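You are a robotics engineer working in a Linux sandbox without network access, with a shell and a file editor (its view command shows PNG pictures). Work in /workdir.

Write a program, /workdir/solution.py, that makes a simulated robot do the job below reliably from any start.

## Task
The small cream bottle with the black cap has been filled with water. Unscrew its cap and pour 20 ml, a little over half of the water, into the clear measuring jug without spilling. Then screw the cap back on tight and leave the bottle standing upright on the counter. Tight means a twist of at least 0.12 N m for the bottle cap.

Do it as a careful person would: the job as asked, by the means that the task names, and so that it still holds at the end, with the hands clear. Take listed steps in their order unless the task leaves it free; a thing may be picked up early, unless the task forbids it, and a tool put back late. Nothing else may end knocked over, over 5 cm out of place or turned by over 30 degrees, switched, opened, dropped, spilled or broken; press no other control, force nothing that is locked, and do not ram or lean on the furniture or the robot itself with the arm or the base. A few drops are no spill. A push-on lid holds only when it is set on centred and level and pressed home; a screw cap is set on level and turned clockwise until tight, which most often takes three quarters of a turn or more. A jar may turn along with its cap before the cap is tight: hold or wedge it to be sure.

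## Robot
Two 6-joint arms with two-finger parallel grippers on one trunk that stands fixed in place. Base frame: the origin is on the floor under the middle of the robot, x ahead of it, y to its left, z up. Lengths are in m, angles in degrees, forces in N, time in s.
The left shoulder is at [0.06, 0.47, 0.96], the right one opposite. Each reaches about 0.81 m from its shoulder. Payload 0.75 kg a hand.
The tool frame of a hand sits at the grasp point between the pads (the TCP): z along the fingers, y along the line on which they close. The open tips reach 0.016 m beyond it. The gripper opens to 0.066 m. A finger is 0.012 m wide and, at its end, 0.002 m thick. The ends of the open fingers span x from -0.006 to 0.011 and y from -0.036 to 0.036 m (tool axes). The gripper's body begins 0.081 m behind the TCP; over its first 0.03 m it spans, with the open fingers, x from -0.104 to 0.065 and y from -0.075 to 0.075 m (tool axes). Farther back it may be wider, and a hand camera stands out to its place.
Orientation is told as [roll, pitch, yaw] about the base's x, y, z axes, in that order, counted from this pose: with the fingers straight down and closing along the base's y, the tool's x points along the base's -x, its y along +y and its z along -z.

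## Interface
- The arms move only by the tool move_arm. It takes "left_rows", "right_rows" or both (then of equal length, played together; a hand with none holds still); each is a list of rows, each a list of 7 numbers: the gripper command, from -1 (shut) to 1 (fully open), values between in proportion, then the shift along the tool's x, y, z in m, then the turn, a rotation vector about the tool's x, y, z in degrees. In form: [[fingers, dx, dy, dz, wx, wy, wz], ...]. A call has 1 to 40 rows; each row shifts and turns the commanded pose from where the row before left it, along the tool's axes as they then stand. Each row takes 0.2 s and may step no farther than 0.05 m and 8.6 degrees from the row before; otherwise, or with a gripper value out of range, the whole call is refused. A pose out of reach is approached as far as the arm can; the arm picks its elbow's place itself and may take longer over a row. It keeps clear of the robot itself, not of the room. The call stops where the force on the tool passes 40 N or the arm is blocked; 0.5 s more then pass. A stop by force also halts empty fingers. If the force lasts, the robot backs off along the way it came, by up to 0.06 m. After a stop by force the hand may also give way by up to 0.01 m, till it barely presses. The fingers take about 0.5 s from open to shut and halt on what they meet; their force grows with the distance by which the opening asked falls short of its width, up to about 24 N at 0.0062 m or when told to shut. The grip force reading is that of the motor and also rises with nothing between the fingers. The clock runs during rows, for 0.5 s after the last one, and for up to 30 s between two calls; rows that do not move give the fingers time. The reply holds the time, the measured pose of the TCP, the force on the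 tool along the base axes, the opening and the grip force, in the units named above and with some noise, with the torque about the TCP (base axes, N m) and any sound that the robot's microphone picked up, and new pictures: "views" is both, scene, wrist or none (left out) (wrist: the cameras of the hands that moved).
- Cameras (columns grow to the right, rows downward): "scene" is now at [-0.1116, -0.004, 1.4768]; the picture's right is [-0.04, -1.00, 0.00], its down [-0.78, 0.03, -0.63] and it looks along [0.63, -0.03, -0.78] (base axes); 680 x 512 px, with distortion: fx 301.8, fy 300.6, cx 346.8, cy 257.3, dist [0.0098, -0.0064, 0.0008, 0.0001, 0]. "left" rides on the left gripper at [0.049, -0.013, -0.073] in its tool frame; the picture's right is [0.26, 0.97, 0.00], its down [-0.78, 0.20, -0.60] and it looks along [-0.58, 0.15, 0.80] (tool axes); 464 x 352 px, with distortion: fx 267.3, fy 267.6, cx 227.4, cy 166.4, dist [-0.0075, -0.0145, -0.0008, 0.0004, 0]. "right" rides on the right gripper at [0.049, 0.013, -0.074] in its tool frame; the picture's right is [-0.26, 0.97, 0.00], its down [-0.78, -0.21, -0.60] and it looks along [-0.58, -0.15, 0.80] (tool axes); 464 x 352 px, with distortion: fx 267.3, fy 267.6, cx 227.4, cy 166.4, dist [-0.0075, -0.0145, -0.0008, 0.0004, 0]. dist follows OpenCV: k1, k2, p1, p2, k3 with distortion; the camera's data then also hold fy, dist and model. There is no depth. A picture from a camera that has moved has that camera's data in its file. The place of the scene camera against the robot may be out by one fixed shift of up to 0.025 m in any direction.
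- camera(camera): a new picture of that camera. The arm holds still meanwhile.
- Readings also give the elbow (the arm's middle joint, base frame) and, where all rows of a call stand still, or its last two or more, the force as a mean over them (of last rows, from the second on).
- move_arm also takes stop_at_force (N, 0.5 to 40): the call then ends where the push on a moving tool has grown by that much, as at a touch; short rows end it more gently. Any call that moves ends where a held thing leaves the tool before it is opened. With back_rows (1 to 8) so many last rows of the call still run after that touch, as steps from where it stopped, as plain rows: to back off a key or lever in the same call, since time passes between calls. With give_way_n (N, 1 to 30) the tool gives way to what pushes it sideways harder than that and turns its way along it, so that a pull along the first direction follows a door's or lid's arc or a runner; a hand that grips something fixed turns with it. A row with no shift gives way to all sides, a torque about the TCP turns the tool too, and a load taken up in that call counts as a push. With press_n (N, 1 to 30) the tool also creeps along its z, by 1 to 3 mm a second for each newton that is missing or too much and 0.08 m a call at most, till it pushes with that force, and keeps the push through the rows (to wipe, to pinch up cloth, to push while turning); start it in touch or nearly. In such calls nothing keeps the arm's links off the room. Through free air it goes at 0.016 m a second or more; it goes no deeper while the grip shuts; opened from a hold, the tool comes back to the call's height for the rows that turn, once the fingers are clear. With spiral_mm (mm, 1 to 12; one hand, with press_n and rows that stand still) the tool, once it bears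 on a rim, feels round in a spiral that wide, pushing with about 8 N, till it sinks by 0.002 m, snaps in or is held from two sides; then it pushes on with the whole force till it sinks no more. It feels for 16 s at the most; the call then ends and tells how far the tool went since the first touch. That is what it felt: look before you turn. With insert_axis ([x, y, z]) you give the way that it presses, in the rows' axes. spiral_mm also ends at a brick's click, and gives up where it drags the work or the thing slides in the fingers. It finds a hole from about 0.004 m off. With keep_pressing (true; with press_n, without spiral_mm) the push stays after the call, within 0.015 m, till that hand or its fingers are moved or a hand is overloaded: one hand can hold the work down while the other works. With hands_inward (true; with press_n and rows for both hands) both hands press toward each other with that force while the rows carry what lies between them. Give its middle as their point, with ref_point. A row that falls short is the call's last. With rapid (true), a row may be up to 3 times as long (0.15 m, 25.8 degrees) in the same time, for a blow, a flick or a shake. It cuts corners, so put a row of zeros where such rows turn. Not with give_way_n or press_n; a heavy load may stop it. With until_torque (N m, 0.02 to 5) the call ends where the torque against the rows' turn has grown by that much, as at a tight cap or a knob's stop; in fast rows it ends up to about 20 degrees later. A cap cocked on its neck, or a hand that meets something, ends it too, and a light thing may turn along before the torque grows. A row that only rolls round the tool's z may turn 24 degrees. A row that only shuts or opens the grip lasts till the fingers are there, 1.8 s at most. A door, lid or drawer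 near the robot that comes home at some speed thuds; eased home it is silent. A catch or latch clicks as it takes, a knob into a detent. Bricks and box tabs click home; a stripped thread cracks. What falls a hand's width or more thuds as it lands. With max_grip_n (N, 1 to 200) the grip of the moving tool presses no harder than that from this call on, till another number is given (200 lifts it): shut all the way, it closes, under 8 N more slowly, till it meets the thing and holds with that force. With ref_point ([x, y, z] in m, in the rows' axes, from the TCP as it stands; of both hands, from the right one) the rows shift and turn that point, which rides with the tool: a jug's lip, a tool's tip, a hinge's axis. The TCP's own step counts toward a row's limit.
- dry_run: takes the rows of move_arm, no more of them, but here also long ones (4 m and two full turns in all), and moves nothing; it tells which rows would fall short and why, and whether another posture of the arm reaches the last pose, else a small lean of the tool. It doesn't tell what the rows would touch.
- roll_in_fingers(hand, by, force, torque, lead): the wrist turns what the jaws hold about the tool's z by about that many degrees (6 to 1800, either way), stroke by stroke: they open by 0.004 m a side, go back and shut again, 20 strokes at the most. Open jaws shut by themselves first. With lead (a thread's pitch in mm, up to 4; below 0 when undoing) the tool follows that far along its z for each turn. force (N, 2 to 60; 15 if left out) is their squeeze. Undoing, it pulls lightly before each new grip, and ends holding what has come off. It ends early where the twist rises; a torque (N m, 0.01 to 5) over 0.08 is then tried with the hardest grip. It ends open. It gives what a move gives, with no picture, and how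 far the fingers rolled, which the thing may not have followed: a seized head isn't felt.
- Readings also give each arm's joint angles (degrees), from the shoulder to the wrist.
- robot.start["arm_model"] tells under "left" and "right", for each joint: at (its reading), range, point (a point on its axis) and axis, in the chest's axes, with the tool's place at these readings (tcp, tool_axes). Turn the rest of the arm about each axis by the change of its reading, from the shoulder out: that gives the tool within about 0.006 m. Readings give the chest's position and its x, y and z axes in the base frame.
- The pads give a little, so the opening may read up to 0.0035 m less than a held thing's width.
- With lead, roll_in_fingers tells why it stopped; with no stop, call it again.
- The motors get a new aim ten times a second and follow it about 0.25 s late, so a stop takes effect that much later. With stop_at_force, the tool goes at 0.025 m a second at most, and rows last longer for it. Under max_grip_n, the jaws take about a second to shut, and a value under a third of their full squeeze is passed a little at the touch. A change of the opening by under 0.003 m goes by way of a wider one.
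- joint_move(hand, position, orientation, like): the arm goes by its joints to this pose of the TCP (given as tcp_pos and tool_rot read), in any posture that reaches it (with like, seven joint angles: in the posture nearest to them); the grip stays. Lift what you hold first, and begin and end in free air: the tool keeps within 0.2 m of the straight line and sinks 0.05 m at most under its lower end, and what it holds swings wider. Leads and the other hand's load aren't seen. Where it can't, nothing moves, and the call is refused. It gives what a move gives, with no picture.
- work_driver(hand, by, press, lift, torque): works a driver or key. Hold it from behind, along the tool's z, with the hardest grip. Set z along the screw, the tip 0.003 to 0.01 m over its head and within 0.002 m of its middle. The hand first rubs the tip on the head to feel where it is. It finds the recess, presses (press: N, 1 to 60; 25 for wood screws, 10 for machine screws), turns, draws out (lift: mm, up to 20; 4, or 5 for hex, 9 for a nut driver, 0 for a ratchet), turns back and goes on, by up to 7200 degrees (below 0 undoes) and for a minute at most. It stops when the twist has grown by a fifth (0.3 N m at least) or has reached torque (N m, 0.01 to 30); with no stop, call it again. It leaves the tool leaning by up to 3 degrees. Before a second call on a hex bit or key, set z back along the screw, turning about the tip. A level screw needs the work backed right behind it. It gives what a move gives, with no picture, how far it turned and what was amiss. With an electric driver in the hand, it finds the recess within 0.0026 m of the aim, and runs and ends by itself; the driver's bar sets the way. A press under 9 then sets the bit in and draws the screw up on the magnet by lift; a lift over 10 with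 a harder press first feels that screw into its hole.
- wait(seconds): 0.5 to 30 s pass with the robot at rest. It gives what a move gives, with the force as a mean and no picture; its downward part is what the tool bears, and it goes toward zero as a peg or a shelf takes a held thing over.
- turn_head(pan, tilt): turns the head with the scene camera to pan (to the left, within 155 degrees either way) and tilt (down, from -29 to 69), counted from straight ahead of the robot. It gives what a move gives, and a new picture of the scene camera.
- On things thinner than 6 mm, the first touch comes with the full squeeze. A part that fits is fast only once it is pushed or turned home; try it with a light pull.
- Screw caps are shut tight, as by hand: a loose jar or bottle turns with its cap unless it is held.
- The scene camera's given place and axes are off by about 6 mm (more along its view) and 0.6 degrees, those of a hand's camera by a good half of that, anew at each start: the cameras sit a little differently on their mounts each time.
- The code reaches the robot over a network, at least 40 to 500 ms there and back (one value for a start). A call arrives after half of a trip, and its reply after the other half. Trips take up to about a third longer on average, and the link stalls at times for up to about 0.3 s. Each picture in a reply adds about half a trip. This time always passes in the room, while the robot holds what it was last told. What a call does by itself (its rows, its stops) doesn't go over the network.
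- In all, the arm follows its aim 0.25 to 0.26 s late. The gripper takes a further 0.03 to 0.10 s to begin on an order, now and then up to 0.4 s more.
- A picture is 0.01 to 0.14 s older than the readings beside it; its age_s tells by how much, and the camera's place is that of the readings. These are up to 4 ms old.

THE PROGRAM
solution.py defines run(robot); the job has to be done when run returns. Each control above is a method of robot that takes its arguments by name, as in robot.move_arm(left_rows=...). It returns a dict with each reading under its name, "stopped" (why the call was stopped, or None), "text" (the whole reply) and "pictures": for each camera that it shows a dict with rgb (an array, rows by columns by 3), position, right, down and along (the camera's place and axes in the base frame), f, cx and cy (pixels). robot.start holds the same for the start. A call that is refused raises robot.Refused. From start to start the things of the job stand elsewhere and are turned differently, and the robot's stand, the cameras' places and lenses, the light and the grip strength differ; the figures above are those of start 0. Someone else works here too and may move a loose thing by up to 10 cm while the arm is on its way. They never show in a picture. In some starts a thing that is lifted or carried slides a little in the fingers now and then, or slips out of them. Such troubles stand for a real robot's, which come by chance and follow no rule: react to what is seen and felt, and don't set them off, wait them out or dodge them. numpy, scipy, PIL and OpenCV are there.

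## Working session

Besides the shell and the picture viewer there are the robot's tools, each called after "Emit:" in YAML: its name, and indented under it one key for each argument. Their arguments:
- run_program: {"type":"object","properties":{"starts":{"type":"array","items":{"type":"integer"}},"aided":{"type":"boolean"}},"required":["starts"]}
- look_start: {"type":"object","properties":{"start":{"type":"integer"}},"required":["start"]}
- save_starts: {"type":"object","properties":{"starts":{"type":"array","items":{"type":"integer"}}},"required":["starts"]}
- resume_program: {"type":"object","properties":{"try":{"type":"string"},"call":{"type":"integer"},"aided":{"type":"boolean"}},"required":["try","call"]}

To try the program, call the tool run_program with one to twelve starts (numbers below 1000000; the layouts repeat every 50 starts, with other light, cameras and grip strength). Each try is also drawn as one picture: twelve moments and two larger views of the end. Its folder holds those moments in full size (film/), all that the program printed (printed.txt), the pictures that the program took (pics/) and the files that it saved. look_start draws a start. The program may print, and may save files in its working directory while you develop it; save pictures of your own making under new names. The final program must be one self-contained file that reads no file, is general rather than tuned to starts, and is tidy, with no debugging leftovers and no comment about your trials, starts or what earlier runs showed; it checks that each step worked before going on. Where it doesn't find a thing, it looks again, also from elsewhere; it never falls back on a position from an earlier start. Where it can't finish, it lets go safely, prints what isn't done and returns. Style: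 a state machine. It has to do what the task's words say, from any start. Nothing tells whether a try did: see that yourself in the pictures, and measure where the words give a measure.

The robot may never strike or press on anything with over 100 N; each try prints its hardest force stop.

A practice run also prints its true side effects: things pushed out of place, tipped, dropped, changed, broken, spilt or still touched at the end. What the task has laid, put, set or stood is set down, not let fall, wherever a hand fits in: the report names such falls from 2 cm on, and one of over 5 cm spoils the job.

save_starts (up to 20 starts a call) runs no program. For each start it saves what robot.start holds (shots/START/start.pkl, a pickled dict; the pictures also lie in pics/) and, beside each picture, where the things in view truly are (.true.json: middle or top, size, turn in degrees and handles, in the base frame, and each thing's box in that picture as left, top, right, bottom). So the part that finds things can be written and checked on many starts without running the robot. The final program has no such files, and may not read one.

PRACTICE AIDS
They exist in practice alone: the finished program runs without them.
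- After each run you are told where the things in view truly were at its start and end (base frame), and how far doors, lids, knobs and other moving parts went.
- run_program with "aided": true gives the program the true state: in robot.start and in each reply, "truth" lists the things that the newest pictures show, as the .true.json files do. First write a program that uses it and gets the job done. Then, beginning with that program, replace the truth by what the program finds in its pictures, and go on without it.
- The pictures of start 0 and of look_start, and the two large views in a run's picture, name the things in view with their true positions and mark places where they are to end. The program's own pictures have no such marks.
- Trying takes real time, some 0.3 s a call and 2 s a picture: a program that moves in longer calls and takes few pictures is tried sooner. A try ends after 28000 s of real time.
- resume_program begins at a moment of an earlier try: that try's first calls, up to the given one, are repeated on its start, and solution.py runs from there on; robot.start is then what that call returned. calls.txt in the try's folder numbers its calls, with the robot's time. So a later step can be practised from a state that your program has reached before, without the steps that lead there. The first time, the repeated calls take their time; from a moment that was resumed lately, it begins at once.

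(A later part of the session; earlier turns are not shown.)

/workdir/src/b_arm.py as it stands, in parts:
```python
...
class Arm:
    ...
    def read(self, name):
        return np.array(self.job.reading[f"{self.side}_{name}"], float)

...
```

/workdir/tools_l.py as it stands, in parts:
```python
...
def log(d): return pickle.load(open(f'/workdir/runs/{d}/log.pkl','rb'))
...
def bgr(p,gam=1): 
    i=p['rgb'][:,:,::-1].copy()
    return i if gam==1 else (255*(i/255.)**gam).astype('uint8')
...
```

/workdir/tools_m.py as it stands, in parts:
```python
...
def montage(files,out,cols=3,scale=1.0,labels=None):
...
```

```bash
cd /workdir && cat src/c_view.py src/d_shapes.py
```

```text
class View:
    """A picture together with the pose of its camera in some frame."""

    def __init__(self, picture, pose=None):
        self.picture = picture
        self.rgb = np.asarray(picture["rgb"], np.float32)
        self.gray = self.rgb.mean(axis=2)
        self.focal = np.array([picture["f"], picture.get("fy", picture["f"])])
        self.centre = np.array([picture["cx"], picture["cy"]])
        self.dist = np.array(picture.get("dist", np.zeros(5)), float)
        axes = np.column_stack([picture["right"], picture["down"], picture["along"]])
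        self.free = np.ones(self.gray.shape, np.uint8)
        self.pose = pose or Pose(picture["position"], Rotation.from_matrix(axes).as_matrix())

    def distort(self, x, y):
        k1, k2, p1, p2, k3 = self.dist
        r2 = np.minimum(x * x + y * y, 3.0)
        radial = 1 + r2 * (k1 + r2 * (k2 + r2 * k3))
        return np.stack([x * radial + 2 * p1 * x * y + p2 * (r2 + 2 * x * x),
                         y * radial + 2 * p2 * x * y + p1 * (r2 + 2 * y * y)], axis=-1)

    def project(self, points):
        seen = self.pose.inv @ points
        depth = np.maximum(seen[..., 2], 1e-3)
        return self.distort(seen[..., 0] / depth, seen[..., 1] / depth) * self.focal + self.centre

    def ray(self, pixels):
        wanted = (np.asarray(pixels, float) - self.centre) / self.focal
        flat = wanted
        for _ in range(4):
            flat = flat + wanted - self.distort(flat[..., 0], flat[..., 1])
        return unit(np.concatenate([flat, np.ones_like(flat[..., :1])], axis=-1)) @ self.pose.R.T

    def at_height(self, pixels, height):
        ray = self.ray(pixels)
        return self.pose.p + ray * (height - self.pose.p[2]) / ray[..., 2:]

    def shows(self, pixels, margin=2):
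        size = np.array(self.gray.shape[::-1])
        within = np.all((pixels >= margin) & (pixels <= size - 1 - margin), axis=-1)
        column, row = np.moveaxis(np.clip(pixels, 0, size - 1).round().astype(int), -1, 0)
        return within & (self.free[row, column] > 0)

    def hide(self, points, margin=2):
        """Mark the convex solid spanned by these points as blocking the view."""
        corners = cv2.convexHull(np.clip(self.project(points), -5000, 5000).round().astype(np.int32))
        cv2.fillConvexPoly(self.free, corners, 0)
        cv2.polylines(self.free, [corners], True, 0, 2 * margin)

    def sample(self, pixels, image=None):
        image = self.gray if image is None else image
        return map_coordinates(image, [pixels[..., 1], pixels[..., 0]], order=1, mode="nearest")

    def colours(self, pixels):
        return np.stack([self.sample(pixels, self.rgb[..., channel]) for channel in range(3)], axis=-1)


class Outline:
    """Points on the edge of a dark shape, with the edge's direction and the way outward."""

    def __init__(self, points, along, outward):
        self.points = points
        self.along = np.broadcast_to(along, points.shape)
        self.outward = np.broadcast_to(outward, points.shape)

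    @staticmethod
    def join(parts):
        return Outline(*(np.vstack([getattr(part, key) for part in parts])
                         for key in ("points", "along", "outward")))

    def only(self, keep):
        return Outline(self.points[keep], self.along[keep], self.outward[keep])

    def in_picture(self, view, pose):
        """Pixels of the points and the picture's outward normals there."""
        pixels = view.project(pose @ self.points)
        along = unit(view.project(pose @ (self.points + 1e-4 * self.along)) - pixels + 1e-12)
        outward = view.project(pose @ (self.points + 1e-4 * self.outward)) - pixels
        normals = along[:, ::-1] * [1, -1]
        return pixels, normals * np.sign(np.sum(normals * outward, axis=1, keepdims=True))


def find_edges(view, pixels, normals, reach):
    """Offset along each normal, and height, of the clearest step from dark to bright."""
    steps = np.arange(-reach - 2, reach + 2.01, 0.25)
    line = pixels[:, None] + steps[:, None] * normals[:, None]
    aside = (normals[:, ::-1] * [1, -1])[:, None]
    profile = sum(view.sample(line + k * aside) for k in (-1, 0, 1)) / 3
    rise, steps = profile[:, 8:] - profile[:, :-8], steps[4:-4]
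    merit = rise / np.sqrt(profile[:, :-8] + 20) * np.exp(-0.25 * (steps / reach) ** 2)
    best = merit[:, 4:-4].argmax(axis=1) + 4
    window = best[:, None] + np.arange(-4, 5)
    near = np.take_along_axis(rise, window, axis=1)
    height = near.max(axis=1)
    weight = np.maximum(near - 0.7 * height[:, None], 0) + 1e-9
    return np.sum(weight * steps[window], axis=1) / weight.sum(axis=1), height


def nudged(pose, change):
    return pose @ Pose(change[:3], turn(change[3:]))


def fit_outline(view, shape, pose, spread, reaches=(5, 4, 3, 2, 2), prior=None):
    """Fit a shape's pose to the picture's edges.

    shape(view, pose) gives the Outline; spread tells how far the pose may lie from the prior
    (m and degrees, in the shape's axes). Gives the pose and the share of the outline found.
    """
    prior, spread = prior or pose, np.array(spread, float)
    nudges = np.diag([1e-5] * 3 + [1e-2] * 3)
    share = 0.0
    for reach in reaches:
        outline = shape(view, pose)
        pixels, normals = outline.in_picture(view, pose)
        shown = view.shows(pixels)
        if shown.sum() < 8:
            return pose, 0.0
        points, pixels, normals = outline.points[shown], pixels[shown], normals[shown]
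        offsets, heights = find_edges(view, pixels, normals, reach)
        J = np.stack([np.sum((view.project(nudged(pose, n) @ points) - pixels) * normals, axis=1)
                      / n.max() for n in nudges], axis=1) * spread
        back = pose.inv @ prior
        home = np.r_[back.p, turn_vector(back.R)] / spread
        trust = np.clip((heights - 4) / 12, 0, 1)
        change = np.zeros(6)
        for scale in np.linspace(reach / 2, reach / 5, 6):
            weight = trust / (1 + ((offsets - J @ change) / scale) ** 2) ** 2 / scale ** 2
            change = np.linalg.solve(J.T @ (weight[:, None] * J) + np.eye(6),
                                     J.T @ (weight * offsets) + home)
        share = np.mean((np.abs(offsets - J @ change) < 0.8) & (heights > 8))
        pose = nudged(pose, change * spread)
    return pose, share


def best_shift(view, outline, pose, shifts):
    """Of these shifts of the pose, the one at which the outline is darkest inside against outside."""
    _, normals = outline.in_picture(view, pose)
    pixels = view.project((pose @ outline.points)[None] + shifts[:, None])
    light = np.log(cv2.GaussianBlur(view.gray, (0, 0), 1.0) + 15)
    contrast = view.sample(pixels + 2 * normals, light) - view.sample(pixels - 2 * normals, light)
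    score = np.mean(np.clip(contrast, -0.5, 0.5) * view.shows(pixels), axis=1)
    return pose.shifted(shifts[score.argmax()]), score.max()


def grid(*ranges):
    """All points within +-extent at the given step, for each (extent, step)."""
    axes = [np.arange(-round(extent / step), round(extent / step) + 1) * step for extent, step in ranges]
    return np.stack(np.meshgrid(*axes, indexing="ij"), axis=-1).reshape(-1, len(ranges))


# Straight edges of a finger as the hand's camera sees them, in mm: x, distance behind the
# pad's face and z of both ends, then the way outward.
FINGER_EDGES = [((9.8, 4.89, 9.0), (16.7, 19.36, -25.0), (1, 0, 0)),
                ((-1.96, 0.23, 13.0), (-17.47, 4.51, -30.0), (-1, -1, 0)),
                ((4.5, 0.07, 15.21), (-1.0, 0.0, 14.98), (0, -1, 1))]


def finger_outline(gap):
    parts = []
    for side in (-1, 1):
        for (first, last, outward), count in zip(FINGER_EDGES, (20, 26, 8)):
            flip = np.array([1, side, 1])
            points = np.linspace(first, last, count) / 1000 + [0, gap / 2, 0]
            parts.append(Outline(points * flip, unit(points[-1] - points[0]) * flip, outward * flip))
    return Outline.join(parts)


def finger_solids(gap):
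    """Corner points of both fingers in the tool frame."""
    corners = np.array([(8.8, 0, 15.4), (8.8, 2.8, 14), (-1.6, 0, 15), (19.8, 25.7, -40), (-24.7, 6.5, -50),
                        (15, 45, -40), (-24.7, 45, -50)]) / 1000 + [0, gap / 2, 0]
    return [corners * [1, side, 1] for side in (-1, 1)]


def calibrate_mount(picture, mount, gap):
    """The camera's true pose in the tool frame, from where it sees its own fingers."""
    view, outline = View(picture, Pose()), finger_outline(gap)
    outline = Outline(mount.inv @ outline.points, outline.along @ mount.R, outline.outward @ mount.R)
    shift, _ = best_shift(view, outline, Pose(), grid((0.008, 0.0008), (0.008, 0.0008), (0.014, 0.002)))
    shift, share = fit_outline(view, lambda *_: outline, shift, [0.002, 0.002, 0.004, 0.2, 0.2, 0.3], prior=Pose())
    return mount @ shift.inv, share


def circles(profile, count=48):
    """Points on circles about the z axis, one circle for each (radius, height) in mm."""
    angle = np.linspace(0, 2 * np.pi, count, endpoint=False)
    return np.vstack([np.column_stack([r * np.cos(angle), r * np.sin(angle), np.full(count, z)])
                      for r, z in profile]) / 1000


def hull_outline(view, pose, points, count=90):
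    """The silhouette of the convex solid spanned by these points."""
    pixels = view.project(pose @ points)
    corners = cv2.convexHull(pixels.astype(np.float32), returnPoints=False).ravel()
    corners = np.append(corners, corners[0])
    length = np.r_[0, np.cumsum(np.linalg.norm(np.diff(pixels[corners], axis=0), axis=1) + 1e-6)]
    at = np.interp(np.linspace(0, length[-1], count, endpoint=False), length, np.arange(len(length)))
    first, last = points[corners[at.astype(int)]], points[corners[at.astype(int) + 1]]
    edge = first + (at % 1)[:, None] * (last - first)
    return Outline(edge, unit(last - first), unit(edge - points.mean(axis=0)))


def outside(view, pose, outline, solid, margin=1.5):
    """The part of an outline that is not in front of, or behind, this convex solid."""
    hull = cv2.convexHull(view.project(pose @ solid).astype(np.float32))
    depth = [cv2.pointPolygonTest(hull, tuple(pixel), True) for pixel in view.project(pose @ outline.points)]
    return outline.only(np.array(depth) < -margin)


def hole_outline(view, pose, radius, heights, count=40):
    """The edge of the hole through a flat ring."""
    rims = circles([(radius, z) for z in heights], count).reshape(2, count, 3)
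    eye = pose.inv @ view.pose.p
    radial = unit(rims[0] * [1, 1, 0])
    near_side = radial @ unit(eye * [1, 1, 0]) > 0
    points = np.where((near_side == (eye[2] > rims[0, 0, 2]))[:, None], rims[1], rims[0])
    return Outline(points, np.cross(Z, radial), -radial)


# The cap, and the dark ring on the bottle's neck, from the middle of the shut cap's top.
CAP = circles([(10.9, 0), (11.7, -0.5), (12, -1.6), (12, -14.75), (11.7, -15.15)])
RING = circles([(11.6, -20.6), (12, -19.9), (12, -19.35), (11.6, -18.65)])


def cap_outline(view, pose):
    return hull_outline(view, pose, CAP)


def ring_outline(view, pose):
    return Outline.join([hull_outline(view, pose, RING, 60), hole_outline(view, pose, 8.7, (-20.2, -19.0))])


def shut_outline(view, pose):
    """The cap on its bottle, with the ring under it."""
    return Outline.join([outside(view, pose, cap_outline(view, pose), RING),
                         outside(view, pose, ring_outline(view, pose), CAP)])


def head_outline(view, pose):
    """Cap and ring as one dark shape, as they look from afar."""
    return hull_outline(view, pose, np.vstack([CAP, RING]))
```

```bash
cd /workdir && cat src/e_counter.py src/g_job.py; cat solution.py
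```

```text
COUNTER = 0.80
BOTTLE_HEIGHT = 0.093
JUG_HEIGHT = 0.145
JUG_FOOT = 0.040


class Plan:
    """A picture laid out on a level plane over the counter, as seen from above."""

    STEP = 0.002

    def __init__(self, view, height):
        x, y = np.meshgrid(np.arange(0.1, 0.74, self.STEP), np.arange(-0.6, 0.62, self.STEP), indexing="ij")
        self.points = np.stack([x, y, np.full_like(x, height)], axis=-1)
        pixels = view.project(self.points)
        self.shown = view.shows(pixels, 6)
        self.rgb = cv2.remap(view.rgb, pixels.astype(np.float32), None, cv2.INTER_CUBIC,
                             borderMode=cv2.BORDER_REPLICATE).clip(0)
        self.light = np.log(self.rgb.mean(axis=2) + 10)

    def around(self, image, radius, count):
        """For each place, the image's values at so many points on a circle round it."""
        angles = np.linspace(0, 2 * np.pi, count, endpoint=False)
        moves = radius / self.STEP * np.column_stack([np.cos(angles), np.sin(angles)])
        return np.array([cv2.warpAffine(image, np.array([[1, 0, -dy], [0, 1, -dx]]), image.shape[::-1],
                                        borderMode=cv2.BORDER_REPLICATE) for dx, dy in moves])

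    def peaks(self, score, least, count):
        """The best places, at least 3 cm apart, with their scores."""
        score, found = np.where(self.shown, score, -np.inf), []
        while len(found) < count and score.max() > least:
            place = self.points[np.unravel_index(score.argmax(), score.shape)]
            found.append((place, score.max()))
            score[np.linalg.norm(self.points - place, axis=-1) < 0.03] = -np.inf
        return found


def find_jug(view):
    """The middle of the thin dark circle in the jug's foot and its apparent radius, or None."""
    plan = Plan(view, COUNTER)
    grey = cv2.GaussianBlur(np.log((plan.rgb[..., 2] + 10) / (plan.rgb[..., 0] + 10)), (0, 0), 1.5)
    step = plan.around(grey, JUG_FOOT + 0.004, 24) - plan.around(grey, JUG_FOOT + 0.022, 24)
    greyer = np.sort(np.clip(step, -0.1, 0.1), axis=0)[12:].mean(axis=0) / 0.1
    lines = []
    for radius in JUG_FOOT * np.array([0.985, 1.015, 1.045]):
        inner, line, outer = (plan.around(plan.light, radius + dr, 36) for dr in (-0.005, 0, 0.005))
        lines.append(np.clip(np.minimum(inner, outer) - line, -0.02, 0.04).mean(axis=0) / 0.04)
    found = plan.peaks(np.max(lines, axis=0) + 0.5 * greyer, 0.95, 1)
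    if not found:
        return None
    rim, light = circles([(1000, 0)], 90), np.log(view.gray + 10)

    def paleness(circle):
        inner, line, outer = (view.sample(view.project(np.r_[circle[:2], COUNTER] + (circle[2] + dr) * rim), light)
                              for dr in (-0.004, 0, 0.004))
        return np.clip(line - (inner + outer) / 2, -0.15, 0.05).mean()

    first = np.r_[found[0][0][:2], JUG_FOOT]
    circle = minimize(paleness, first, method="Nelder-Mead",
                      options={"initial_simplex": first + 0.0015 * np.eye(4, 3), "xatol": 1e-5}).x
    return np.r_[circle[:2], COUNTER], circle[2]


def find_caps(view, height):
    """Places of small black spots at this height, the clearest first."""
    plan = Plan(view, height - 0.007)
    light = cv2.GaussianBlur(plan.light, (0, 0), 1.0)
    inside = np.maximum(plan.around(light, 0.007, 8).mean(axis=0), light)
    outside = np.sort(plan.around(light, 0.022, 12), axis=0)[2:7].mean(axis=0)
    return [(place + 0.007 * Z, score) for place, score in plan.peaks(outside - inside, 0.3, 12)]


def counter_colour(view):
    """The commonest colour of the counter within the arms' reach."""
    points = np.c_[grid((0.12, 0.01), (0.3, 0.01)) + [0.42, 0.05], np.full(25 * 61, COUNTER)]
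    pixels = view.project(points)
    return np.median(view.colours(pixels[view.shows(pixels)]), axis=0)


def find_bottles(view):
    """Tops of black caps over a foot that has bare counter round it, the likeliest first."""
    counter, found = counter_colour(view), []
    for top, score in find_caps(view, COUNTER + BOTTLE_HEIGHT):
        around = view.project(top + circles([(32, -93), (45, -93)], 24))
        odd = np.log((view.colours(around) + 10) / (counter + 10))
        bare = np.mean((np.abs(odd.mean(axis=1)) < 0.45) & (np.ptp(odd, axis=1) < 0.2))
        pose, _ = best_shift(view, head_outline(view, Pose(top)), Pose(top), grid((0.016, 0.002), (0.016, 0.002), (0, 1)))
        pose, share = fit_outline(view, head_outline, pose, [0.005, 0.005, 0.001, 0.1, 0.1, 0.1], (2, 2))
        found.append((pose.p, score * bare * share ** 2))
    return sorted(found, key=lambda item: -item[1])


CAP_MIDDLE = np.array([0, 0, -0.0075])
HAND_OVER = np.array([0.285, 0.185, 1.11])
BODY_GRIP = np.array([0, 0, -0.053])


def track(view, shape, pose, reach, tilt=4.0):
    """Fit a shape that lies within reach of this pose; gives its pose and the share of it found."""
    if reach:
        step = max(0.001, reach / 25)
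        shifts = grid((reach, step), (reach, step), (0.7 * reach, 4 * step)) @ view.pose.R.T
        pose, _ = best_shift(view, shape(view, pose), pose, shifts)
    return fit_outline(view, shape, pose, [0.01, 0.01, 0.01, tilt, tilt, 0.01], (5, 4, 3, 3, 2, 2))


class Job:
    def __init__(self, robot):
        self.robot, self.reading = robot, dict(robot.start)
        self.left, self.right = Arm(self, "left"), Arm(self, "right")
        self.jug = self.bottle = self.style = None

    def call(self, name, **arguments):
        reply = getattr(self.robot, name)(**arguments)
        self.reading.update(reply)
        return reply

    def note(self, *what):
        pass

    def scene(self, pan, tilt):
        return View(self.call("turn_head", pan=pan, tilt=tilt)["pictures"]["scene"])

    def park(self, arm):
        arm.sweep(arm.facing(arm.kin.shoulder + [0.22, 0, 0.19], 0))

    def prepare(self):
        for arm in (self.left, self.right):
            self.park(arm)
            arm.calibrate()
        return "survey"

    def survey(self):
        view = self.scene(0, 50)
        foot, radius = find_jug(view)
        self.jug = view.pose.p + (foot - view.pose.p) * JUG_FOOT / radius
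        self.jug[2] = COUNTER
        self.bottle = Pose(find_bottles(view)[0][0])
        self.note("survey", self.jug, self.bottle.p)
        return "pick_up"

    def cap_grasp(self, cap, lean, yaw):
        """The left tool's pose for gripping a cap that stands at this pose."""
        plain = self.left.facing(cap @ CAP_MIDDLE, lean, yaw)
        return Pose(plain.p, swing(Z, cap.axis) @ plain.R) @ Pose([0, 0, -0.009])

    def choose_style(self, cap):
        """The lean and yaw that reach the cap with least ado, and keep the fingers off the jug."""
        fingers = np.vstack([*finger_solids(0.05), [(0.065, 0, -0.081), (0.03, 0.075, -0.081), (0.03, -0.075, -0.081)]])
        styles = []
        for lean in (0, 20, 30, 40, 50):
            for yaw in (0, -20, 20, -40, 40, -60, 60)[:5 if lean else 7]:
                points = self.cap_grasp(cap, lean, yaw) @ fingers
                low = points[points[:, 2] < COUNTER + JUG_HEIGHT + 0.02]
                room = np.linalg.norm((low - self.jug)[:, :2], axis=1).min()
                styles.append((lean + abs(yaw) / 5 + 1500 * max(0, 0.135 - room), lean, yaw))
        for _, lean, yaw in sorted(styles):
            grasp = self.cap_grasp(cap, lean, yaw)
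            if self.left.reaches(grasp) and self.left.reaches(grasp.shifted(0.06 * Z)):
                return lean, yaw
        raise Setback("the bottle is out of reach")

    def see_cap(self, cap, reach, tilt=4.0):
        """Where the left camera sees the shut cap, given where it should be."""
        view, tool = self.left.look(), self.left.pose
        pose, share = track(view, shut_outline, tool.inv @ cap, reach, tilt)
        self.note("cap", pose.p * 1000, pose.axis, share)
        if share < 0.5:
            raise Setback("the cap is not where it was")
        return tool @ pose

    def pick_up(self):
        hand, cap = self.left, self.bottle
        self.style = self.choose_style(cap)
        hand.sweep(self.cap_grasp(cap, *self.style) @ Pose([0, 0, -0.10]))
        hand.fingers(0.05)
        view = View(hand.look().picture, hand.pose @ hand.mount)
        fits = [track(view, shut_outline, Pose(top), 0.02) for top, _ in find_caps(view, cap.p[2])[:4]
                if np.linalg.norm(top - cap.p) < 0.16]
        self.note("fits", [(f[0].p, f[1]) for f in fits])
        cap = max(fits, key=lambda fit: fit[1])[0]
        self.style = self.choose_style(cap)
        self.note("style", self.style)
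        for back, within in ((0.07, 0.004), (0.03, 0.002), (0.0, 0.0015)):
            hand.go(self.cap_grasp(cap, *self.style) @ Pose([0, 0, -back]), within)
            cap = self.see_cap(cap, 0.012)
        self.bottle = cap
        self.cap_in_hand = hand.pose.inv @ cap
        hand.fingers(0)
        self.note("gripped", hand.gap)
        hand.line(hand.aim.shifted(0.05 * Z), 0.01)
        self.cap_in_hand = hand.pose.inv @ self.see_cap(hand.pose @ self.cap_in_hand, 0)
        return "carry"

    def carry(self):
        hand = self.left
        hand.sweep(self.cap_grasp(Pose(HAND_OVER), self.style[0], 0), 0.025)
        return "hand_over"
import sys;sys.path.insert(0,'/workdir')
from exp import *
@dev.recorded
def run(robot):
    quiet()
    j=Dev(robot);L,R=j.left,j.right
    s='prepare'
    while s!='hand_over': s=getattr(j,s)();j.mark(s)
    L.settle(j.cap_grasp(Pose(HAND_OVER),j.style[0],0),.003)
    if not j.style[0]: L.roll(40)
    b=L.pose@j.cap_in_hand
    g=R.facing(b@BODY_GRIP,90)
    R.sweep(g@Pose([-.01,0,-.11]));R.settle(g@Pose([-.01,0,-.11]),.003)
    for back in (.08,.05):
        v=R.look();q,sh=track(v,shut_outline,R.pose.inv@b,.035,3);j.note('side',q,sh);j.say('')
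        b=R.pose@q;g=R.facing(b.p+BODY_GRIP,90);R.go(g@Pose([0,0,-back]),.003)
    R.look();j.mark('rolls')
    if not j.style[0]:
        L.roll(-200)
        for k in range(8):
            R.look();j.say('roll');
            if k<7: L.roll(45)
```

```bash
cd /workdir && cat dev.py exp.py tools_l.py tools_m.py; ls runs | tail -20; for s in 0 1 3 8 23; do echo == $s; cat runs/016_start$s/out.txt; done
```

```text
import pickle,sys,os,time,traceback
import numpy as np
class Rec:
    def __init__(s,robot):
        s._r=robot;s.Refused=robot.Refused;s.start=robot.start;s.log=[('start',{},robot.start)]
    def __getattr__(s,n):
        f=getattr(s._r,n)
        def g(**k):
            r=f(**k);s.log.append((n,k,r));return r
        return g
    def save(s):
        pickle.dump(s.log,open('log.pkl','wb'))
def load(*names):
    import glob
    ns={}
    for f in sorted(glob.glob('/workdir/src/*.py')):
        exec(compile(open(f).read(),f,'exec'),ns)
    return ns
def recorded(fn):
    def run(robot):
        r=Rec(robot)
        try: fn(r)
        except Exception: traceback.print_exc(file=sys.stdout)
        finally: r.save()
    return run
import dev,pickle,sys
globals().update(dev.load())
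np.set_printoptions(precision=4,suppress=True,linewidth=200)
KEEP=('aim','grip','sag','mount','mount_share')
def plain(x):
    if isinstance(x,Pose): return ('Pose',x.p.copy(),x.R.copy())
    if isinstance(x,np.ndarray): return x.copy()
    if isinstance(x,list): return [plain(y) for y in x]
    return x
def unplain(x):
    if isinstance(x,list): return [unplain(y) for y in x]
    return Pose(x[1],x[2]) if isinstance(x,tuple) and len(x)==3 and isinstance(x[0],str) and x[0]=='Pose' else x
def fmt(x):
    if isinstance(x,(float,np.floating)): return f'{x:.4g}'
    if isinstance(x,(list,tuple)): return '('+' '.join(fmt(y) for y in x)+')'
    if isinstance(x,np.ndarray): return '['+' '.join(f'{y:.1f}' if np.abs(x).max()>3 else f'{y:.3f}' for y in x.ravel())+']'
    if isinstance(x,Pose): return fmt(x.p*1000)+fmt(x.axis)
    return str(x)
class Dev(Job):
    def call(s,n,**k):
        r=Job.call(s,n,**k)
        r['aims']={a.side:(a.aim.p,a.aim.R) for a in (s.left,s.right)}
        r['mounts']={a.side:(a.mount.p,a.mount.R) for a in (s.left,s.right)}
        if r['stopped']: print(len(s.robot.log)-1,n,'STOP',r['stopped'])
        w=[l for l in words(r) if not l.startswith(('time','taken','left joints','right joints','stopped'))]
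        if w: print(len(s.robot.log)-1,'WORDS',w)
        return r
    def note(s,*w): print(len(s.robot.log)-1,*[fmt(x) for x in w])
    def mark(s,name):
        s.robot.log[-1][2]['job']=({k:plain(v) for k,v in vars(s).items() if k not in ('robot','reading','left','right') and not isinstance(v,View)},{a.side:{k:plain(getattr(a,k)) for k in KEEP} for a in (s.left,s.right)})
        s.say('== '+name)
    def truth(s): return {t['name']:t for t in s.reading.get('truth',[])}
    def say(s,tag):
        print(len(s.robot.log)-1,tag,'t',s.reading['time'],*[f"{a.side[0]} {fmt(a.pose.p)} {a.gap}" for a in (s.left,s.right)],*[fmt((t['name'][:7],np.array(t['centre']),t.get('tilt'),t.get('yaw'))) for t in s.reading.get('truth',[]) if 'bottle' in t['name'] or 'jug' in t['name']])
def resumed(robot,run,i,cls=Dev):
    Lg=pickle.load(open(f'/workdir/runs/{run}/log.pkl','rb'))
    st=dict(Lg[0][2])
    for n,k,r in Lg[1:i+1]: st.update(r)
    st.update({k:v for k,v in robot.start.items() if k.startswith(('left_','right_'))})
    robot.start=Lg[0][2];j=cls(robot);j.reading=st;robot.log[:]=Lg[:i+1]
    a,b=st['job']
    for k,v in a.items(): setattr(j,k,unplain(v))
    for A in (j.left,j.right):
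        for k,v in b[A.side].items(): setattr(A,k,unplain(v))
    return j
def quiet(): sys.stdout=open('out.txt','w',buffering=1)
def words(r): return [l for l in r['text'].split('\n') if not l.startswith(('left_','right_','chest','head'))]
import pickle,glob,sys
sys.path.insert(0,'/workdir')
from tools_m import *
import dev
def log(d): return pickle.load(open(f'/workdir/runs/{d}/log.pkl','rb'))
def pics(L,cam=None):
    return [(i,c,p,r) for i,(n,k,r) in enumerate(L) for c,p in r.get('pictures',{}).items() if cam in (None,c)]
def bgr(p,gam=1): 
    i=p['rgb'][:,:,::-1].copy()
    return i if gam==1 else (255*(i/255.)**gam).astype('uint8')
def sheet(d,cam=None,lo=1,hi=9999,cols=4,scale=1,gam=.7,out='/workdir/tmp/a.png',ids=None):
    P=[x for x in pics(log(d),cam) if lo<=x[0]<=hi and (ids is None or x[0] in ids)]
    montage([cv2.resize(bgr(p,gam),(464,352),interpolation=cv2.INTER_AREA) for i,c,p,r in P],out,cols,scale,[f'{i} {c}' for i,c,p,r in P])
def draw(view,outlines,scale=2,gam=.6,crop=None,edges=None):
    im=cv2.resize(bgr(view.picture,gam),None,fx=scale,fy=scale,interpolation=cv2.INTER_CUBIC)
    for k,(o,pose) in enumerate(outlines):
        px=view.project(pose@(o.points if hasattr(o,'points') else o))
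        for u in px:
            if np.all(np.abs(u)<3000): cv2.circle(im,tuple(int(v) for v in np.round(((u+.5)*scale-.5)*8)),7,[(0,0,255),(0,255,0),(255,128,0),(0,255,255)][k%4],-1,cv2.LINE_AA,3)
    if crop is not None:
        x,y,w,h=crop;x=int(np.clip(x,0,im.shape[1]/scale-w));y=int(np.clip(y,0,im.shape[0]/scale-h));im=im[int(y*scale):int((y+h)*scale),int(x*scale):int((x+w)*scale)]
    return np.ascontiguousarray(im)
def state(L,i):
    s={}
    for n,k,r in L[:i+1]: s.update(r)
    return s
globals().update(dev.load())
np.set_printoptions(precision=3,suppress=True,linewidth=200)
def tool(st,h): return Pose(st[h+'_tcp_pos'],Rotation.from_euler("xyz",st[h+"_tool_rot"],degrees=True).as_matrix()@FINGERS_DOWN)
def hview(Lg,i,h=None):
    st=state(Lg,i);h=h or list(Lg[i][2]['pictures'])[0];v=View(Lg[i][2]['pictures'][h],Pose(*st['mounts'][h]))
    for f in finger_solids(st[h+'_finger_gap']): v.hide(f)
    return v,st
def tru(st,n): return [t for t in st['truth'] if n in t['name']][0]
import json
def shot(s,cam='scene'):
    st=pickle.load(open(f'/workdir/shots/{s}/start.pkl','rb'));T=json.load(open(glob.glob(f'/workdir/shots/{s}/**/*scene*.true.json',recursive=True)[0]))
    st['truth']=[x for x in T.values() if isinstance(x,list) and x and isinstance(x[0],dict)][0];return st
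import sys,cv2,numpy as np
def montage(files,out,cols=3,scale=1.0,labels=None):
    ims=[cv2.imread(f) if isinstance(f,str) else f for f in files]
    ims=[cv2.resize(i,None,fx=scale,fy=scale,interpolation=cv2.INTER_AREA if scale<1 else cv2.INTER_CUBIC) for i in ims]
    h=max(i.shape[0] for i in ims);w=max(i.shape[1] for i in ims)
    rows=(len(ims)+cols-1)//cols
    M=np.zeros((rows*h,cols*w,3),np.uint8)
    for k,i in enumerate(ims):
        r,c=divmod(k,cols);M[r*h:r*h+i.shape[0],c*w:c*w+i.shape[1]]=i
        if labels: cv2.putText(M,str(labels[k]),(c*w+4,r*h+16),0,0.5,(0,255,255),1)
    cv2.imwrite(out,M)
010_start4
010_start6
011_start3
011_start6
012_start2
013_start2
014_start2
015_start2
016_start0
016_start1
016_start11
016_start13
016_start18
016_start22
016_start23
016_start3
016_start4
016_start5
016_start6
016_start8
== 0
4 == survey t 4.1 l [0.281 0.469 1.150] 0.0661 r [0.283 -0.470 1.150] 0.0659 (shower  [0.241 0.228 0.845] 0 97) (measuri [0.298 -0.219 0.872] 0 107) (bottle  [0.241 0.228 0.886] 0 97)
5 survey [0.307 -0.247 0.800] [0.258 0.216 0.893]
5 == pick_up t 5.8 l [0.281 0.469 1.150] 0.0661 r [0.282 -0.470 1.150] 0.0659 (shower  [0.241 0.228 0.845] 0 97) (measuri [0.298 -0.219 0.872] 0 107) (bottle  [0.241 0.228 0.886] 0 97)
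8 fits (([0.239 0.239 0.891] 1) ([0.348 0.220 0.897] 0.2133))
8 style (0 0)
11 cap [-1.1 -0.0 70.8] [-0.071 0.023 -0.997] 1
15 cap [-1.3 0.1 28.7] [0.008 0.009 -1.000] 1
19 cap [-0.477 0.844 0.304] [0.025 0.001 -1.000] 1
20 gripped 0.0226
22 cap [-0.700 0.049 0.462] [0.020 -0.011 -1.000] 1
22 == carry t 29.7 l [0.241 0.237 0.935] 0.0226 r [0.281 -0.471 1.150] 0.0659 (shower  [0.239 0.231 0.886] 2 97) (measuri [0.298 -0.219 0.872] 0 107) (bottle  [0.239 0.230 0.927] 2 97)
23 == hand_over t 32.9 l [0.282 0.188 1.113] 0.0226 r [0.281 -0.471 1.150] 0.0659 (shower  [0.284 0.179 1.066] 6 98) (measuri [0.298 -0.219 0.872] 0 107) (bottle  [0.281 0.181 1.107] 6 98)
29 side [-44.2 -11.6 106.0][-0.995 0.101 0.002] 0.6417
29  t 43.7 l [0.284 0.186 1.114] 0.0226 r [0.251 0.081 1.071] 0.0659 (shower  [0.285 0.177 1.067] 5 58) (measuri [0.298 -0.219 0.872] 0 107) (bottle  [0.282 0.179 1.108] 5 58)
33 side [-51.4 2.6 78.7][-0.992 0.129 0.003] 0.7
33  t 49.7 l [0.284 0.186 1.115] 0.0226 r [0.270 0.103 1.062] 0.0659 (shower  [0.285 0.176 1.067] 5 58) (measuri [0.298 -0.219 0.872] 0 107) (bottle  [0.283 0.179 1.108] 5 58)
37 == rolls t 55.5 l [0.284 0.186 1.114] 0.0226 r [0.276 0.130 1.060] 0.0659 (shower  [0.285 0.176 1.067] 5 58) (measuri [0.298 -0.219 0.872] 0 107) (bottle  [0.283 0.179 1.108] 5 58)
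39 roll t 59.5 l [0.285 0.185 1.113] 0.0226 r [0.276 0.131 1.060] 0.0659 (shower  [0.284 0.179 1.065] 1 -102) (measuri [0.298 -0.219 0.872] 0 107) (bottle  [0.283 0.179 1.106] 1 -102)
41 roll t 61.6 l [0.285 0.186 1.113] 0.0226 r [0.276 0.131 1.060] 0.0659 (shower  [0.285 0.180 1.065] 2 -146) (measuri [0.298 -0.219 0.872] 0 107) (bottle  [0.283 0.179 1.106] 2 -146)
43 roll t 63.7 l [0.285 0.185 1.113] 0.0226 r [0.276 0.131 1.061] 0.0659 (shower  [0.286 0.179 1.065] 4 169) (measuri [0.298 -0.219 0.872] 0 107) (bottle  [0.283 0.179 1.106] 4 169)
45 roll t 65.8 l [0.285 0.185 1.113] 0.0226 r [0.276 0.131 1.061] 0.0659 (shower  [0.286 0.178 1.065] 4 123) (measuri [0.298 -0.219 0.872] 0 107) (bottle  [0.283 0.179 1.106] 4 123)
47 roll t 67.9 l [0.285 0.186 1.113] 0.0226 r [0.276 0.131 1.061] 0.0659 (shower  [0.286 0.177 1.066] 5 79) (measuri [0.298 -0.219 0.872] 0 107) (bottle  [0.283 0.179 1.106] 5 79)
49 roll t 70.0 l [0.285 0.186 1.113] 0.0226 r [0.276 0.131 1.061] 0.0659 (shower  [0.285 0.176 1.065] 4 34) (measuri [0.298 -0.219 0.872] 0 107) (bottle  [0.283 0.179 1.106] 4 34)
51 roll t 72.1 l [0.285 0.185 1.113] 0.0226 r [0.276 0.131 1.061] 0.0659 (shower  [0.284 0.176 1.065] 3 -11) (measuri [0.298 -0.219 0.872] 0 107) (bottle  [0.283 0.178 1.106] 3 -11)
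53 roll t 74.2 l [0.285 0.186 1.113] 0.0226 r [0.276 0.131 1.061] 0.0659 (shower  [0.284 0.179 1.065] 1 -56) (measuri [0.298 -0.219 0.872] 0 107) (bottle  [0.283 0.180 1.106] 1 -56)
== 1
4 == survey t 8.6 l [0.280 0.473 1.149] 0.0662 r [0.282 -0.472 1.148] 0.066 (shower  [0.475 0.162 0.845] 0 -165) (measuri [0.378 -0.260 0.872] 0 55)
5 survey [0.350 -0.271 0.800] [0.471 0.166 0.893]
5 == pick_up t 10.6 l [0.280 0.473 1.149] 0.0662 r [0.281 -0.472 1.148] 0.066 (shower  [0.475 0.162 0.845] 0 -165) (measuri [0.378 -0.260 0.872] 0 55)
8 fits (([0.473 0.169 0.890] 1) ([0.554 0.187 0.898] 0.2597) ([0.612 0.142 0.894] 0.3253) ([0.479 0.083 0.893] 0.24))
8 style (0 0)
12 cap [-1.7 -1.3 67.8] [-0.017 -0.005 -1.000] 0.8182
16 cap [-2.9 2.1 29.3] [0.023 -0.010 -1.000] 0.9178
24 cap [-0.488 -0.579 -0.385] [0.015 -0.001 -1.000] 0.9625
25 gripped 0.022
27 cap [-0.231 0.223 -0.768] [0.029 0.009 -1.000] 1
27 == carry t 45.5 l [0.475 0.168 0.929] 0.022 r [0.280 -0.472 1.149] 0.066 (shower  [0.473 0.164 0.881] 2 -165) (measuri [0.378 -0.260 0.872] 0 55) (bottle  [0.474 0.164 0.922] 2 -165)
28 == hand_over t 49.8 l [0.287 0.185 1.112] 0.022 r [0.280 -0.472 1.149] 0.066 (shower  [0.287 0.175 1.063] 4 179) (measuri [0.378 -0.260 0.872] 0 55) (bottle  [0.285 0.177 1.104] 4 179)
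34 side [-52.5 11.9 104.4][-0.999 0.024 -0.021] 0.6667
34  t 61.9 l [0.288 0.186 1.113] 0.022 r [0.253 0.081 1.070] 0.066 (shower  [0.286 0.176 1.064] 3 139) (measuri [0.378 -0.260 0.872] 0 55) (bottle  [0.285 0.178 1.105] 3 139)
38 side [-54.0 -0.2 77.7][-0.998 0.047 -0.034] 0.6607
38  t 67.3 l [0.288 0.186 1.113] 0.022 r [0.251 0.108 1.068] 0.066 (shower  [0.287 0.176 1.064] 3 139) (measuri [0.378 -0.260 0.872] 0 55) (bottle  [0.285 0.178 1.105] 3 139)
42 == rolls t 72.8 l [0.288 0.186 1.113] 0.022 r [0.260 0.134 1.068] 0.066 (shower  [0.287 0.176 1.064] 3 139) (measuri [0.378 -0.260 0.872] 0 55) (bottle  [0.285 0.178 1.105] 3 139)
44 roll t 77.2 l [0.288 0.185 1.113] 0.022 r [0.260 0.135 1.068] 0.066 (shower  [0.287 0.178 1.063] 2 -21) (measuri [0.378 -0.260 0.872] 0 55) (bottle  [0.285 0.178 1.104] 2 -21)
46 roll t 79.5 l [0.287 0.184 1.112] 0.022 r [0.260 0.135 1.069] 0.066 (shower  [0.287 0.177 1.063] 3 -65) (measuri [0.378 -0.260 0.872] 0 55) (bottle  [0.285 0.177 1.104] 3 -65)
48 roll t 82.0 l [0.288 0.185 1.113] 0.022 r [0.260 0.135 1.069] 0.066 (shower  [0.288 0.177 1.063] 4 -110) (measuri [0.378 -0.260 0.872] 0 55) (bottle  [0.286 0.178 1.104] 4 -110)
50 roll t 84.3 l [0.288 0.186 1.113] 0.022 r [0.260 0.135 1.069] 0.066 (shower  [0.288 0.176 1.064] 4 -156) (measuri [0.378 -0.260 0.872] 0 55) (bottle  [0.286 0.178 1.104] 4 -156)
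52 roll t 86.7 l [0.288 0.185 1.113] 0.022 r [0.260 0.135 1.069] 0.066 (shower  [0.287 0.176 1.064] 4 160) (measuri [0.378 -0.260 0.872] 0 55) (bottle  [0.286 0.178 1.105] 4 160)
54 roll t 89.1 l [0.288 0.185 1.113] 0.022 r [0.260 0.135 1.069] 0.066 (shower  [0.286 0.176 1.064] 3 115) (measuri [0.378 -0.260 0.872] 0 55) (bottle  [0.285 0.178 1.105] 3 115)
56 roll t 91.5 l [0.288 0.185 1.113] 0.022 r [0.260 0.135 1.069] 0.066 (shower  [0.286 0.176 1.063] 2 69) (measuri [0.378 -0.260 0.872] 0 55) (bottle  [0.286 0.178 1.104] 2 69)
58 roll t 93.8 l [0.288 0.186 1.112] 0.022 r [0.260 0.135 1.069] 0.066 (shower  [0.286 0.178 1.063] 1 25) (measuri [0.378 -0.260 0.872] 0 55) (bottle  [0.285 0.179 1.104] 1 25)
== 3
4 == survey t 5.5 l [0.280 0.472 1.150] 0.0658 r [0.282 -0.470 1.150] 0.066 (shower  [0.477 0.129 0.845] 0 -114) (measuri [0.360 -0.007 0.872] 0 134)
5 survey [0.364 0.006 0.800] [0.488 0.158 0.893]
5 == pick_up t 7.8 l [0.280 0.472 1.149] 0.0658 r [0.282 -0.470 1.150] 0.066 (shower  [0.477 0.129 0.845] 0 -114) (measuri [0.360 -0.007 0.872] 0 134)
8 fits (([0.535 0.236 0.881] 0.2133) ([0.472 0.124 0.892] 1) ([0.615 0.122 0.904] 0.3659) ([0.590 0.087 0.899] 0.2073))
8 style (0 60)
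12 cap [-2.7 3.8 71.5] [-0.061 0.009 -0.998] 1
16 cap [-2.6 0.4 30.0] [-0.017 0.002 -1.000] 0.9467
20 cap [-1.425 -0.530 -0.668] [0.024 -0.001 -1.000] 0.975
21 gripped 0.0222
23 cap [-1.477 0.105 -0.490] [0.024 -0.005 -1.000] 1
23 == carry t 38.2 l [0.475 0.130 0.931] 0.0222 r [0.281 -0.470 1.150] 0.066 (shower  [0.476 0.130 0.882] 1 -113) (measuri [0.360 -0.007 0.872] 0 134) (bottle  [0.477 0.130 0.923] 1 -113)
24 == hand_over t 42.7 l [0.288 0.184 1.108] 0.0222 r [0.280 -0.470 1.150] 0.066 (shower  [0.297 0.184 1.060] 4 175) (measuri [0.360 -0.007 0.872] 0 134) (bottle  [0.294 0.184 1.101] 4 175)
30 side [-44.5 -2.8 119.1][-0.999 -0.011 -0.031] 0.6475
30  t 54.5 l [0.284 0.184 1.111] 0.0222 r [0.249 0.077 1.068] 0.066 (shower  [0.291 0.184 1.063] 2 135) (measuri [0.360 -0.007 0.872] 0 134) (bottle  [0.289 0.184 1.104] 2 135)
34 side [-52.6 0.8 75.5][-0.998 0.008 -0.055] 0.6518
34  t 61.2 l [0.284 0.184 1.111] 0.0222 r [0.265 0.114 1.059] 0.066 (shower  [0.291 0.184 1.063] 2 135) (measuri [0.360 -0.007 0.872] 0 134) (bottle  [0.289 0.184 1.104] 2 135)
38 == rolls t 67.0 l [0.284 0.184 1.111] 0.0222 r [0.273 0.140 1.058] 0.066 (shower  [0.291 0.184 1.063] 3 135) (measuri [0.360 -0.007 0.872] 0 134) (bottle  [0.289 0.184 1.104] 3 135)
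40 roll t 71.5 l [0.284 0.185 1.111] 0.0222 r [0.273 0.140 1.058] 0.066 (shower  [0.291 0.189 1.064] 6 -25) (measuri [0.360 -0.007 0.872] 0 134) (bottle  [0.289 0.186 1.104] 6 -25)
42 roll t 74.1 l [0.285 0.184 1.110] 0.0222 r [0.273 0.139 1.058] 0.066 (shower  [0.293 0.188 1.063] 6 -69) (measuri [0.360 -0.007 0.872] 0 134) (bottle  [0.290 0.185 1.104] 6 -69)
44 roll t 76.8 l [0.284 0.184 1.110] 0.0222 r [0.273 0.139 1.058] 0.066 (shower  [0.294 0.187 1.063] 6 -115) (measuri [0.360 -0.007 0.872] 0 134) (bottle  [0.290 0.185 1.104] 6 -115)
46 roll t 79.3 l [0.284 0.184 1.111] 0.0222 r [0.273 0.139 1.058] 0.066 (shower  [0.293 0.185 1.063] 5 -160) (measuri [0.360 -0.007 0.872] 0 134) (bottle  [0.290 0.184 1.104] 5 -160)
48 roll t 81.8 l [0.284 0.184 1.110] 0.0222 r [0.273 0.139 1.058] 0.066 (shower  [0.292 0.184 1.063] 3 155) (measuri [0.360 -0.007 0.872] 0 134) (bottle  [0.289 0.184 1.104] 3 155)
50 roll t 84.3 l [0.284 0.184 1.110] 0.0222 r [0.273 0.139 1.058] 0.066 (shower  [0.290 0.184 1.063] 2 110) (measuri [0.360 -0.007 0.872] 0 134) (bottle  [0.288 0.184 1.103] 2 110)
52 roll t 86.8 l [0.284 0.184 1.110] 0.0222 r [0.273 0.139 1.059] 0.066 (shower  [0.288 0.186 1.063] 2 66) (measuri [0.360 -0.007 0.872] 0 134) (bottle  [0.288 0.184 1.104] 2 66)
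54 roll t 89.3 l [0.284 0.184 1.111] 0.0222 r [0.273 0.139 1.059] 0.066 (shower  [0.289 0.188 1.063] 4 20) (measuri [0.360 -0.007 0.872] 0 134) (bottle  [0.288 0.185 1.104] 4 20)
== 8
4 == survey t 9.2 l [0.279 0.472 1.148] 0.0659 r [0.281 -0.471 1.149] 0.0659 (shower  [0.358 0.046 0.845] 0 -62) (measuri [0.378 -0.153 0.872] 0 144)
5 survey [0.403 -0.173 0.800] [0.405 0.037 0.894]
5 == pick_up t 11.5 l [0.279 0.473 1.148] 0.0659 r [0.281 -0.471 1.149] 0.0659 (shower  [0.358 0.046 0.845] 0 -62) (measuri [0.378 -0.153 0.872] 0 144)
8 fits (([0.495 0.041 0.913] 0.2644) ([0.557 0.116 0.883] 0.5056) ([0.399 -0.056 0.893] 0.2976))
8 style (20 0)
12 cap [0.9 -9.7 66.8] [-0.343 0.003 -0.939] 0
Traceback (most recent call last):
  File "/workdir/dev.py", line 22, in run
    try: fn(r)
         ~~^^^
  File "solution.py", line 8, in run
    while s!='hand_over': s=getattr(j,s)();j.mark(s)
                            ~~~~~~~~~~~~^^
  File "/workdir/src/g_job.py", line 96, in pick_up
    cap = self.see_cap(cap, 0.012)
  File "/workdir/src/g_job.py", line 79, in see_cap
    raise Setback("the cap is not where it was")
Setback: the cap is not where it was
== 23
4 == survey t 4.8 l [0.280 0.470 1.149] 0.066 r [0.282 -0.470 1.149] 0.0659 (shower  [0.357 0.128 0.845] 0 -37) (measuri [0.535 -0.054 0.872] 0 -167) (bottle  [0.357 0.128 0.886] 0 -37)
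5 survey [0.534 -0.062 0.800] [0.351 0.120 0.892]
5 == pick_up t 6.4 l [0.280 0.470 1.149] 0.066 r [0.281 -0.470 1.149] 0.0659 (shower  [0.357 0.128 0.845] 0 -37) (measuri [0.535 -0.054 0.872] 0 -167) (bottle  [0.357 0.128 0.886] 0 -37)
8 fits (([0.360 0.140 0.911] 0.6377) ([0.344 0.043 0.891] 0.24) ([0.441 0.124 0.891] 0.2297))
8 style (0 0)
12 cap [-3.4 2.8 82.0] [-0.120 -0.080 -0.990] 0.7246
16 cap [-8.2 -5.1 38.9] [-0.130 -0.031 -0.991] 0.8333
20 cap [-0.367 -1.526 0.538] [0.084 0.086 -0.993] 0.9744
21 gripped 0.0227
23 cap [2.574 0.932 -2.813] [0.173 0.175 -0.969] 0.9348
23 == carry t 33.7 l [0.364 0.131 0.927] 0.0227 r [0.280 -0.470 1.149] 0.0659 (shower  [0.356 0.131 0.880] 2 -37) (measuri [0.535 -0.054 0.872] 0 -167) (bottle  [0.358 0.130 0.921] 2 -37)
24 == hand_over t 37.1 l [0.284 0.185 1.110] 0.0227 r [0.280 -0.470 1.149] 0.0659 (shower  [0.284 0.168 1.068] 21 -39) (measuri [0.535 -0.054 0.872] 0 -167) (bottle  [0.278 0.182 1.106] 22 -39)
30 side [-87.7 -20.1 125.2][-0.955 -0.191 0.225] 0.2875
30  t 48.2 l [0.286 0.186 1.108] 0.0224 r [0.242 0.075 1.069] 0.0659 (shower  [0.276 0.166 1.067] 24 -79) (measuri [0.535 -0.054 0.872] 0 -167) (bottle  [0.279 0.182 1.104] 24 -79)
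34 side [-27.8 22.9 92.4][-0.967 -0.129 0.219] 0.4245
34  t 54.0 l [0.286 0.186 1.109] 0.0224 r [0.273 0.112 1.103] 0.0659 (shower  [0.276 0.166 1.067] 24 -79) (measuri [0.535 -0.054 0.872] 0 -167) (bottle  [0.279 0.182 1.105] 24 -79)
38 == rolls t 60.3 l [0.286 0.186 1.109] 0.0224 r [0.267 0.159 1.078] 0.0659 (shower  [0.276 0.166 1.068] 24 -79) (measuri [0.535 -0.054 0.872] 0 -167) (bottle  [0.279 0.183 1.105] 24 -79)
40 roll t 64.4 l [0.286 0.186 1.110] 0.0222 r [0.267 0.159 1.078] 0.0659 (shower  [0.273 0.196 1.067] 18 118) (measuri [0.535 -0.054 0.872] 0 -167) (bottle  [0.279 0.185 1.106] 18 118)
42 roll t 66.4 l [0.285 0.186 1.110] 0.0222 r [0.267 0.159 1.078] 0.0659 (shower  [0.283 0.194 1.067] 15 74) (measuri [0.535 -0.054 0.872] 0 -167) (bottle  [0.279 0.185 1.106] 15 74)
44 roll t 68.5 l [0.285 0.186 1.110] 0.0222 r [0.267 0.159 1.078] 0.0659 (shower  [0.291 0.186 1.067] 16 30) (measuri [0.535 -0.054 0.872] 0 -167) (bottle  [0.280 0.184 1.106] 16 30)
46 roll t 70.6 l [0.285 0.186 1.109] 0.0222 r [0.267 0.159 1.078] 0.0659 (shower  [0.290 0.174 1.067] 19 -14) (measuri [0.535 -0.054 0.872] 0 -167) (bottle  [0.279 0.183 1.106] 19 -14)
48 roll t 72.7 l [0.286 0.186 1.109] 0.0222 r [0.267 0.159 1.078] 0.0659 (shower  [0.282 0.167 1.068] 23 -59) (measuri [0.535 -0.054 0.872] 0 -167) (bottle  [0.280 0.183 1.106] 23 -59)
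50 roll t 74.8 l [0.286 0.186 1.109] 0.0222 r [0.267 0.159 1.079] 0.0659 (shower  [0.271 0.168 1.069] 24 -105) (measuri [0.535 -0.054 0.872] 0 -167) (bottle  [0.279 0.183 1.106] 24 -105)
52 roll t 76.9 l [0.286 0.186 1.109] 0.0222 r [0.267 0.159 1.079] 0.0659 (shower  [0.263 0.177 1.068] 23 -151) (measuri [0.535 -0.054 0.872] 0 -167) (bottle  [0.278 0.184 1.106] 24 -151)
54 roll t 79.0 l [0.286 0.186 1.110] 0.0222 r [0.266 0.160 1.079] 0.0659 (shower  [0.265 0.188 1.068] 21 163) (measuri [0.535 -0.054 0.872] 0 -167) (bottle  [0.278 0.185 1.106] 21 163)
```

```bash
cd /workdir && cat > tmp/v1.py <<'E'
from tools_l import *
ims=[];lab=[]
for s,ids in ((8,(8,12)),(23,(8,12,16,20,23,30))):
    L=log(f'016_start{s}')
    for i in ids:
        c=list(L[i][2]['pictures'])[0]
        ims.append(bgr(L[i][2]['pictures'][c],.7));lab.append(f'{s}:{i}')
montage(ims,'tmp/a.png',4,1,lab)
E
python -c "import sys;sys.path.insert(0,'.');exec(open('tmp/v1.py').read())"
```

```text
(no output)
```

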